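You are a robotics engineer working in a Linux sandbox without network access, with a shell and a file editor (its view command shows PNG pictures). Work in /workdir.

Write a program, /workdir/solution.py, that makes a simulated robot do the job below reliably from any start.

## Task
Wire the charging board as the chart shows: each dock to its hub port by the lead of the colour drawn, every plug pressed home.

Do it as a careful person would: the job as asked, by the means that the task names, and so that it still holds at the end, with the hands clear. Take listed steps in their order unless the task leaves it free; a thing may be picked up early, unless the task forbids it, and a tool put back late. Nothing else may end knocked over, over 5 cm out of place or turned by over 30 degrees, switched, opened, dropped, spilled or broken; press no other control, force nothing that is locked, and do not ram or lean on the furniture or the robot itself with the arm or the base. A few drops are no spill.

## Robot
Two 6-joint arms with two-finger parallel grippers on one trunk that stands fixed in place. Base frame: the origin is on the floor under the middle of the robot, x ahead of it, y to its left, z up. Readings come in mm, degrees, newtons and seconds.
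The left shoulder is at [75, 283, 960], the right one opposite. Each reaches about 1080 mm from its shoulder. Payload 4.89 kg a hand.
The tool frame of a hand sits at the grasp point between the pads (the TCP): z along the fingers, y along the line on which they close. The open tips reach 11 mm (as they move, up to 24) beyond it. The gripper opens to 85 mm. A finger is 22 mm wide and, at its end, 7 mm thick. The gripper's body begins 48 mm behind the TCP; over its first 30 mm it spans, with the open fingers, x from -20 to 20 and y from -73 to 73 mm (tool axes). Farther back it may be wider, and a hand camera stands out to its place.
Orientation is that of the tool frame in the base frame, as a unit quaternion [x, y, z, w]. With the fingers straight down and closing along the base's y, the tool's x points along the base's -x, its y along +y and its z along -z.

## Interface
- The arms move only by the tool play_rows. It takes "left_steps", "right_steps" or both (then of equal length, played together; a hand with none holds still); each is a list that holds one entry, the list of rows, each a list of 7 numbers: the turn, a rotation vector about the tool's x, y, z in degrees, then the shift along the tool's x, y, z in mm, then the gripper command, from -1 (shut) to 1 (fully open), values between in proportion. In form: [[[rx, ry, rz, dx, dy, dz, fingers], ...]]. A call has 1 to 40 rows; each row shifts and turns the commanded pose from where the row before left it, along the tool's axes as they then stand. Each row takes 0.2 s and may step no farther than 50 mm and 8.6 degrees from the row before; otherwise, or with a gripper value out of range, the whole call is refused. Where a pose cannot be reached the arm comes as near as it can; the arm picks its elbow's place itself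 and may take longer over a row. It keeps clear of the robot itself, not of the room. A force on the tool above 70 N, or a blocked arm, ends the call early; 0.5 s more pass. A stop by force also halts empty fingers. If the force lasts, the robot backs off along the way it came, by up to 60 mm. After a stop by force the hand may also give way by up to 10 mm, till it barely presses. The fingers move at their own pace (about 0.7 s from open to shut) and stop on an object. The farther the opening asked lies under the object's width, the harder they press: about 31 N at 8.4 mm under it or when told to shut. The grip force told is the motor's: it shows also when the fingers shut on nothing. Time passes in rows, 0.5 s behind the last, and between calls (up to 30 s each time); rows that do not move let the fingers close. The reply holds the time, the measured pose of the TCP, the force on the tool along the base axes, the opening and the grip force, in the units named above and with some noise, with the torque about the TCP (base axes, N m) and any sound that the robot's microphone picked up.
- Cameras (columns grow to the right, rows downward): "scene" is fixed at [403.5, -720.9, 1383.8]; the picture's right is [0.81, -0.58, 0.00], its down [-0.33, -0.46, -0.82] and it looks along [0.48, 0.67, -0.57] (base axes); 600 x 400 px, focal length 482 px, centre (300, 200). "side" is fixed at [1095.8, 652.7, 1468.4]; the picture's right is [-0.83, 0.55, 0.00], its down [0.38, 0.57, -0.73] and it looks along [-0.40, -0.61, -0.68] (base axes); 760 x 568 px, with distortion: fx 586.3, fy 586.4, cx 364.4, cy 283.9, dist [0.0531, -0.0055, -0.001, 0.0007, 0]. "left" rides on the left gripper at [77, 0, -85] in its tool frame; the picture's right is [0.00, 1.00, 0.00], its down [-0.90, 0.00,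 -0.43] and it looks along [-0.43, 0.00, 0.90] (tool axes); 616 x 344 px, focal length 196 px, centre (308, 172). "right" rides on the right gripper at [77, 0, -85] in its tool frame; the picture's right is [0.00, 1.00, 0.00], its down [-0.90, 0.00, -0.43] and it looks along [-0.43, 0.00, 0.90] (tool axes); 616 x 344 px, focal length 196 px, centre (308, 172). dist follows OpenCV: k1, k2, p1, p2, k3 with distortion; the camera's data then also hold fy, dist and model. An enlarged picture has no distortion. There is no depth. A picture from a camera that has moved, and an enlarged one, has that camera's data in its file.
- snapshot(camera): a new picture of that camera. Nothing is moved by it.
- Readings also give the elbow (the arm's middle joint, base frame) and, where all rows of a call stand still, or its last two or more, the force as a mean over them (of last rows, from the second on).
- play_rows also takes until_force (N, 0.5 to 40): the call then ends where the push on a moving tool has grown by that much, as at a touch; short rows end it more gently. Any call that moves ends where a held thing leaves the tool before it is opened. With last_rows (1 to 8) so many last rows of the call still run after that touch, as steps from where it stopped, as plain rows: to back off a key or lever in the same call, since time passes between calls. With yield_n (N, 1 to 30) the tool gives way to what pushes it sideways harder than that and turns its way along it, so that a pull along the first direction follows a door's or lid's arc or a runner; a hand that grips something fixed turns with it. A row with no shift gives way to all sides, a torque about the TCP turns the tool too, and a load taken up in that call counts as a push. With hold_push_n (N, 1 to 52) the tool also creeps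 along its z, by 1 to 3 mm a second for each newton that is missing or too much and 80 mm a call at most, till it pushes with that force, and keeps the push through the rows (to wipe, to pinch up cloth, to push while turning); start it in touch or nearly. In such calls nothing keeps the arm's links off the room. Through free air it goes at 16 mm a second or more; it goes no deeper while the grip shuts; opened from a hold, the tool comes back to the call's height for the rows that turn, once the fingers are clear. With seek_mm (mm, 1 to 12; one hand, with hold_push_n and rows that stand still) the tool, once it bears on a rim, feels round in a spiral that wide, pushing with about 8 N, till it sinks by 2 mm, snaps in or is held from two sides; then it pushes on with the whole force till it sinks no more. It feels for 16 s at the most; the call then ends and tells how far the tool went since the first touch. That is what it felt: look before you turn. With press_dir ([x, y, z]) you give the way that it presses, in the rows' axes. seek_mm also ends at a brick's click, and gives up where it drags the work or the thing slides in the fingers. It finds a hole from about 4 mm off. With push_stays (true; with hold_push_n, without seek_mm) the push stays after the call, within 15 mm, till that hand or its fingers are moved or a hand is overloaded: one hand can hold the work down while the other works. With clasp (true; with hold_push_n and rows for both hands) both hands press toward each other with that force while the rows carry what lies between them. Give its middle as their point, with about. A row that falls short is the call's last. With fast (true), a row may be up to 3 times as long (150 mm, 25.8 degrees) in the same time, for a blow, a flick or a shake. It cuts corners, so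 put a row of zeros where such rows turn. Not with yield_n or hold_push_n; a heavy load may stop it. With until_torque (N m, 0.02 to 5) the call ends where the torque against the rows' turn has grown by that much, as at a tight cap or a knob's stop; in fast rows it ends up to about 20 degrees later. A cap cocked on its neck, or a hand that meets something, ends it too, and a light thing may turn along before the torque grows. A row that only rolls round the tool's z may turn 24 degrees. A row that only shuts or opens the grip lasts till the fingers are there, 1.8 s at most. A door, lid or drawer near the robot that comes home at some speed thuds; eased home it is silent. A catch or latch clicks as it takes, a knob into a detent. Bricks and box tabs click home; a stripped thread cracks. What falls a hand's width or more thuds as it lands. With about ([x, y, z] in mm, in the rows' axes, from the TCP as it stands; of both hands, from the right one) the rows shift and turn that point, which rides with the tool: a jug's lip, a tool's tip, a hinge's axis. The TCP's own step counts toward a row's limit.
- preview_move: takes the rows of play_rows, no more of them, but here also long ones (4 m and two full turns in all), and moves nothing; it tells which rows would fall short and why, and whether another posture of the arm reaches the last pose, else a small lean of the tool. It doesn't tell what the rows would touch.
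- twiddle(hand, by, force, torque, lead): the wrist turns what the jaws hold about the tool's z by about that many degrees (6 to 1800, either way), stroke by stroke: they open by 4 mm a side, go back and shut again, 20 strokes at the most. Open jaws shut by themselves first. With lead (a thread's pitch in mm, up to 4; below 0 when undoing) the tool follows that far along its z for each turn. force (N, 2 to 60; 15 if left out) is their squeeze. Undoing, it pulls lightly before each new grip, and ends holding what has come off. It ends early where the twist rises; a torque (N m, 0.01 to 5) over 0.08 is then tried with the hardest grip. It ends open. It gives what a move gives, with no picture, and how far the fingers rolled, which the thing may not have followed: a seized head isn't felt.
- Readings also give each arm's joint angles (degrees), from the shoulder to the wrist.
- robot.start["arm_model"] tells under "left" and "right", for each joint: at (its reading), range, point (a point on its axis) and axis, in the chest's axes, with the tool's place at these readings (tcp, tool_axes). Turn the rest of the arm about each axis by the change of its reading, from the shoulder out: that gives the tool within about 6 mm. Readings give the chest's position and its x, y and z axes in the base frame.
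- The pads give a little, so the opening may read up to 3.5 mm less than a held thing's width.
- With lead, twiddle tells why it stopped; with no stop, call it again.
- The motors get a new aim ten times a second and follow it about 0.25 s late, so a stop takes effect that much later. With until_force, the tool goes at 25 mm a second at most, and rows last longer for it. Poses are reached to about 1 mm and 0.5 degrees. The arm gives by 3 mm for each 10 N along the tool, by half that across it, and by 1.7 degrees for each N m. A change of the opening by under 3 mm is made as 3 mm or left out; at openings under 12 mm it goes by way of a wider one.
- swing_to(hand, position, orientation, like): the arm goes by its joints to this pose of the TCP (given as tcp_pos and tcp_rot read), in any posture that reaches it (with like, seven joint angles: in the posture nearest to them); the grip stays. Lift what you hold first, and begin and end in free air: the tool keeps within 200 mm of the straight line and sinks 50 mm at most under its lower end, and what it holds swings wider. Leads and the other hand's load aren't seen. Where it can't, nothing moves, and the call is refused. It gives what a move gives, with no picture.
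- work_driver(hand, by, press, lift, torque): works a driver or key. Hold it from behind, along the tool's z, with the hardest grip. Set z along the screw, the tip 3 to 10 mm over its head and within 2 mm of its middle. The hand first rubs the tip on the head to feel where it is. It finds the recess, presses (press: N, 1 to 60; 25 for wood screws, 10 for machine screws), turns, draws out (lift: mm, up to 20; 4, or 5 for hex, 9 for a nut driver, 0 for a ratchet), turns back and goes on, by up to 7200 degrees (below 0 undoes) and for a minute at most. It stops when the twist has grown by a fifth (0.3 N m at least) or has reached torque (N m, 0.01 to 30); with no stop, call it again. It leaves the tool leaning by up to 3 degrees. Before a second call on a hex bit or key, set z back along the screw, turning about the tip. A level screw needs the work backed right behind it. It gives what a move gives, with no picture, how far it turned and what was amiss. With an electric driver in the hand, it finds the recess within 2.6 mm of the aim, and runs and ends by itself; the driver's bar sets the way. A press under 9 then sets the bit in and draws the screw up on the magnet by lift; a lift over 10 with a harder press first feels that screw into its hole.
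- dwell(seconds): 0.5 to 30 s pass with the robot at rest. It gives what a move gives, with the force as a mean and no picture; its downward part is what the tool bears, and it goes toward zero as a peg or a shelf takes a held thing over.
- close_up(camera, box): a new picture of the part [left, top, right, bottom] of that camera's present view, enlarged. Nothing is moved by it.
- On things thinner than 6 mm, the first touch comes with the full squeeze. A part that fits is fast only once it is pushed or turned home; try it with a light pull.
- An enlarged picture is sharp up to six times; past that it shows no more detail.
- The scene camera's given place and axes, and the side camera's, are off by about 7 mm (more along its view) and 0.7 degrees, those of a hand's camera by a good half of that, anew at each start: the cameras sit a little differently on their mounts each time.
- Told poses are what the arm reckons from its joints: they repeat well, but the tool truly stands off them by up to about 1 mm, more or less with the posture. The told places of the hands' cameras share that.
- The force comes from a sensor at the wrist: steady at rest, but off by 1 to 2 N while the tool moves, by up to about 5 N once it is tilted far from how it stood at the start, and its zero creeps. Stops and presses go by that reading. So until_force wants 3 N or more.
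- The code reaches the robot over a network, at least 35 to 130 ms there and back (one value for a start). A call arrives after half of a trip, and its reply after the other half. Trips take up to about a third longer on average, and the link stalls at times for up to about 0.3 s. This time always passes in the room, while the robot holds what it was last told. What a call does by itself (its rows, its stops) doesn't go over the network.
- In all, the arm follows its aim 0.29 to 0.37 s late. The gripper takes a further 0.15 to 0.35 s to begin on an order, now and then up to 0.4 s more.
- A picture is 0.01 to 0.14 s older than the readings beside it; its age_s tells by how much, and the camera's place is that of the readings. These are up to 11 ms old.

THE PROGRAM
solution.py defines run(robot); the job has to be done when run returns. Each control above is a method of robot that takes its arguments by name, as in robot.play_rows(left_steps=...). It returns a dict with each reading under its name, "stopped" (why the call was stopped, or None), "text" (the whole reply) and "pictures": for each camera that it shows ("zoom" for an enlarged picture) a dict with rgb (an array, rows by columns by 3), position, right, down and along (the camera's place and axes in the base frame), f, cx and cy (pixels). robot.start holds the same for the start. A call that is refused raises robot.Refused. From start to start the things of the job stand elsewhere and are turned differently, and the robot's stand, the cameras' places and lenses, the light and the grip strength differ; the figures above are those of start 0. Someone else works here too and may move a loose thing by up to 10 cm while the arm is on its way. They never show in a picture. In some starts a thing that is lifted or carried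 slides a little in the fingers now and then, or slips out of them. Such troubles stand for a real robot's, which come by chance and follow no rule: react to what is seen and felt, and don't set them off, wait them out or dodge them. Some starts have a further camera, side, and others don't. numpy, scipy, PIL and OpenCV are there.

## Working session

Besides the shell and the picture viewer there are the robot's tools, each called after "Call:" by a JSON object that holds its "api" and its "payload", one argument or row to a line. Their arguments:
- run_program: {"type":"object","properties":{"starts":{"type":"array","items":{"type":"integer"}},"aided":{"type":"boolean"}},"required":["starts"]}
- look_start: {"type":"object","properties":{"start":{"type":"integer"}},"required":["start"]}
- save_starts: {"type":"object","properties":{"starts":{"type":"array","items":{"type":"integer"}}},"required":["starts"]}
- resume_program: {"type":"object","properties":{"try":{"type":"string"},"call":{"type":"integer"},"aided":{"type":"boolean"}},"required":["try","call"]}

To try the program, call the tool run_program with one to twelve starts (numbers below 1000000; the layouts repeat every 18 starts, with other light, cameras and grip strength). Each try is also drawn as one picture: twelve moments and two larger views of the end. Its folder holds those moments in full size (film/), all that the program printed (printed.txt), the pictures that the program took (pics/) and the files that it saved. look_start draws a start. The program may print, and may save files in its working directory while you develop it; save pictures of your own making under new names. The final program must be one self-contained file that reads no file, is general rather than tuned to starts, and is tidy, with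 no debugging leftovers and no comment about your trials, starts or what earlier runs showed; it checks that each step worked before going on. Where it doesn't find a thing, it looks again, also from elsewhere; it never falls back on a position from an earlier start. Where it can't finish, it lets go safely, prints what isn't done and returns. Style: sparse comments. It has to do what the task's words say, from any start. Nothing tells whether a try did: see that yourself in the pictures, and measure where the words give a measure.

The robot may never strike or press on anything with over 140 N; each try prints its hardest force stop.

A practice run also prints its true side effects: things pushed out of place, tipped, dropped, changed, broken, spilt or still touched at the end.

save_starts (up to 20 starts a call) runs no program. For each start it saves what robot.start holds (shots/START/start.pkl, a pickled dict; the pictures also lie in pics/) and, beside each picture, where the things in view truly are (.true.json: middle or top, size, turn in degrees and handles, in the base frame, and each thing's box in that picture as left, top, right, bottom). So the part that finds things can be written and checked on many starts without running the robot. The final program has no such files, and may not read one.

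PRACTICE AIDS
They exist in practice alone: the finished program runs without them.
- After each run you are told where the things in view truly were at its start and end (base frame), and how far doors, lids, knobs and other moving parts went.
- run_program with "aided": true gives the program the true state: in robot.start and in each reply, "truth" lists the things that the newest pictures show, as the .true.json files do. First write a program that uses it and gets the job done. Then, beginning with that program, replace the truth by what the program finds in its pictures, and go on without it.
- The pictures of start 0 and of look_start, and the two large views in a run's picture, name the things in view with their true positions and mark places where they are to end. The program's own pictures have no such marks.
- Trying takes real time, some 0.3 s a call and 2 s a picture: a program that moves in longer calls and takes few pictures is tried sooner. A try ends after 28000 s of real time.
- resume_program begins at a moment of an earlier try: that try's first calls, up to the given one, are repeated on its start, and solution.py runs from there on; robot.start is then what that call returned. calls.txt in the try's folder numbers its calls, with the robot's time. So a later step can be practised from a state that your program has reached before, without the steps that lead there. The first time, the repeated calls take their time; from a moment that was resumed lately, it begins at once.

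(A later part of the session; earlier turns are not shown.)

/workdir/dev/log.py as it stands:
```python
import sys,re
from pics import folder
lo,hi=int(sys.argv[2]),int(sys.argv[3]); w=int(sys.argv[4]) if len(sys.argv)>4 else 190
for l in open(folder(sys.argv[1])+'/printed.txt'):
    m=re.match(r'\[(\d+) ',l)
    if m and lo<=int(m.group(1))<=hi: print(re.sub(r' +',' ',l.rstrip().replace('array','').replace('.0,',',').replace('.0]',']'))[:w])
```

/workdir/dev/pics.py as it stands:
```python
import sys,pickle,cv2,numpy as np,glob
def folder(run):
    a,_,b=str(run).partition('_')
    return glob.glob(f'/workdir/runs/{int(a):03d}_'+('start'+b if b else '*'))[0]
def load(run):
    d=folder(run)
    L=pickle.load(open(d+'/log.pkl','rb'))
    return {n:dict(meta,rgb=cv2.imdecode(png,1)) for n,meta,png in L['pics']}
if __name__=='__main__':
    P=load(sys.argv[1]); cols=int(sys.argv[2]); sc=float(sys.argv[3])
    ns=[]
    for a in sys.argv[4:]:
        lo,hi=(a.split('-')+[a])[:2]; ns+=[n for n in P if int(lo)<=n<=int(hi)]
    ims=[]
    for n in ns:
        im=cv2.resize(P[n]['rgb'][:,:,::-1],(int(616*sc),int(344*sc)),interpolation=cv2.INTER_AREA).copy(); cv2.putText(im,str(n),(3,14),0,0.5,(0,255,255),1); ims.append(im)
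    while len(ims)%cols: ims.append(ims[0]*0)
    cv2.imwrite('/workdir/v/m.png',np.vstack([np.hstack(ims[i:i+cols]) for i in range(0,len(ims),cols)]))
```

View /workdir/v/m.png

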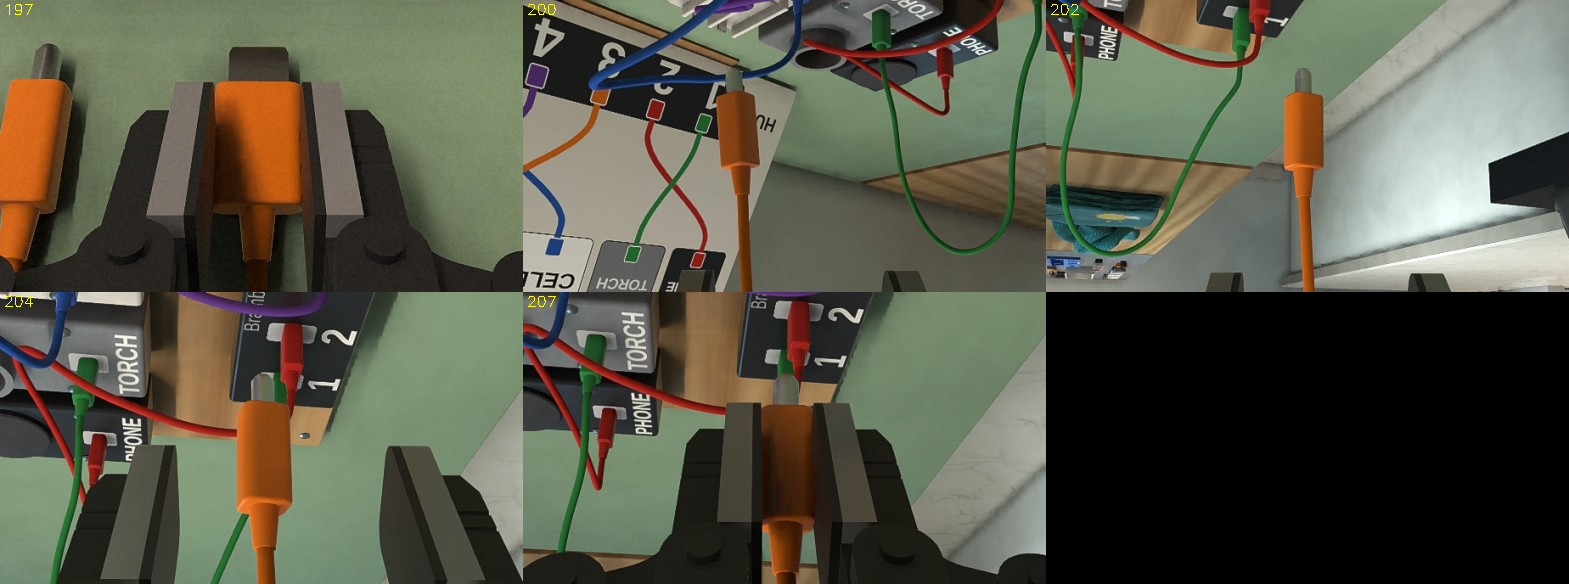

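```bash
cd /workdir && python dev/log.py 17_2 273 335 240; python dev/pics.py 17_2 4 0.62 278-302 307-336
```

```text
[273 454s] fit 1 green 11 moved [-0.06 0.12 -0.12 -0.01 0.09 -0.03] score 0.75
[273 454s] left open 11.1 32.7 grip [ 3.88 -0.12 18.45] slant 34.8 front 8.6 fit True
[274 455s] ~ heard: pop
[275 455s] fit 1 green 11 moved [-0.09 0. -0.02 0. 0.14 0. ] score 0.80
[275 455s] left open 11.1 33.0 grip [ 3.81 -0.13 18.38] slant 34.7 front 8.7 fit True
[275 455s] == take_hanging left green
[280 468s] find_plugs [] [(17, [732, -74, 930], -21, 20), (11, [702, -66, 1232], 1, 92)]
[280 468s] !! setback the loose green plug is not in sight
[280 468s] == take_hanging left green
[285 478s] find_plugs [(17, ([697.09, -76.98, 927.69]), 170, ([-0.93, -0.06]), 0.61)] [(17, [680, -69, 928], -8, 20), (11, [701, -66, 1232], 1, 92)]
[287 481s] fit 1 green 17 moved [ 0. 0. 0. -0. 0. 0.] score 0.22
[287 481s] !! setback the green plug is not where it was
[287 481s] == take_hanging left green
[292 491s] find_plugs [] [(17, [750, -48, 928], -20, 19), (11, [702, -66, 1232], 1, 92)]
[292 491s] !! setback the loose green plug is not in sight
[292 491s] == take_hanging left green
[297 502s] find_plugs [] [(17, [731, -68, 928], -20, 20), (11, [702, -66, 1232], 1, 92)]
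[297 502s] !! setback the loose green plug is not in sight
[297 502s] == take_hanging left green
[302 511s] find_plugs [] [(17, [682, -65, 926], -8, 20), (11, [701, -66, 1232], 0, 92)]
[302 511s] !! setback the loose green plug is not in sight
[302 511s] == lay_down left green
[306 522s] == inspect
[308 526s] fit 1 red 17 moved [-0.47 0.21 -0. -0.08 -0.39 0.31] score 0.87
[308 526s] fit 1 orange 17 moved [-0.54 0.61 0. -0.23 -0.27 0.19] score 0.87
[308 526s] fit 1 purple 17 moved [-0.36 0.4 0.01 0.05 -0.23 -0.35] score 0.86
[310 528s] fit 1 red 13 moved [ 0.26 -0.05 0. -0.01 -0.32 -0.06] score 0.94
[312 532s] fit 1 orange 11 moved [-0.44 -0.17 -0. 0.08 -0.13 0.23] score 0.79
[312 532s] fit 1 blue 13 moved [-0.16 0.23 -0.01 -0.03 0.08 0.21] score 0.69
[312 532s] fit 1 purple 13 moved [ 0.19 -0.29 -0.01 -0.02 -0.07 -0.07] score 0.68
[314 534s] fit 1 blue 17 moved [-0.25 -0.18 0. 0.28 -0.33 0.15] score 0.94
[314 534s] inspected [('red', 'home', 'home'), ('orange', 'home', 'home'), ('green', 'loose', 'loose'), ('blue', 'home', 'home'), ('purple', 'home', 'home')]
[314 534s] == pick_up green
[322 544s] find_plugs [(11, ([778.81, 405.21, 746.62]), -164, ([ 0.13, -0.06]), 0.75)] [(17, [758, 491, 745], 143, 95), (11, [779, 406, 746], 16, 97)]
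[324 550s] fit 1 green 11 moved [ 1.33 4.14 0.01 -0.12 -0. 2.47] score 0.41
[324 550s] !! setback the green plug is not where it was
[324 550s] == pick_up green
[329 558s] find_plugs [(11, ([770.17, 403.38, 748.21]), -149, ([ 0.05, -0.39]), 0.88)] [(17, [754, 493, 750], 145, 101), (11, [770, 404, 748], 30, 94)]
[331 563s] fit 1 green 11 moved [-0.35 0.16 0. -0. 0.01 0.44] score 0.69
[333 566s] push 4 True nudge [-0.31 -2.09 -0. ] tool [779.2 387.7 771.8] err [-0.14 1.66 0. ] F [-0.9, 0, 2]
[334 567s] !! setback the fingers have met something
[334 567s] == pick_up green
```

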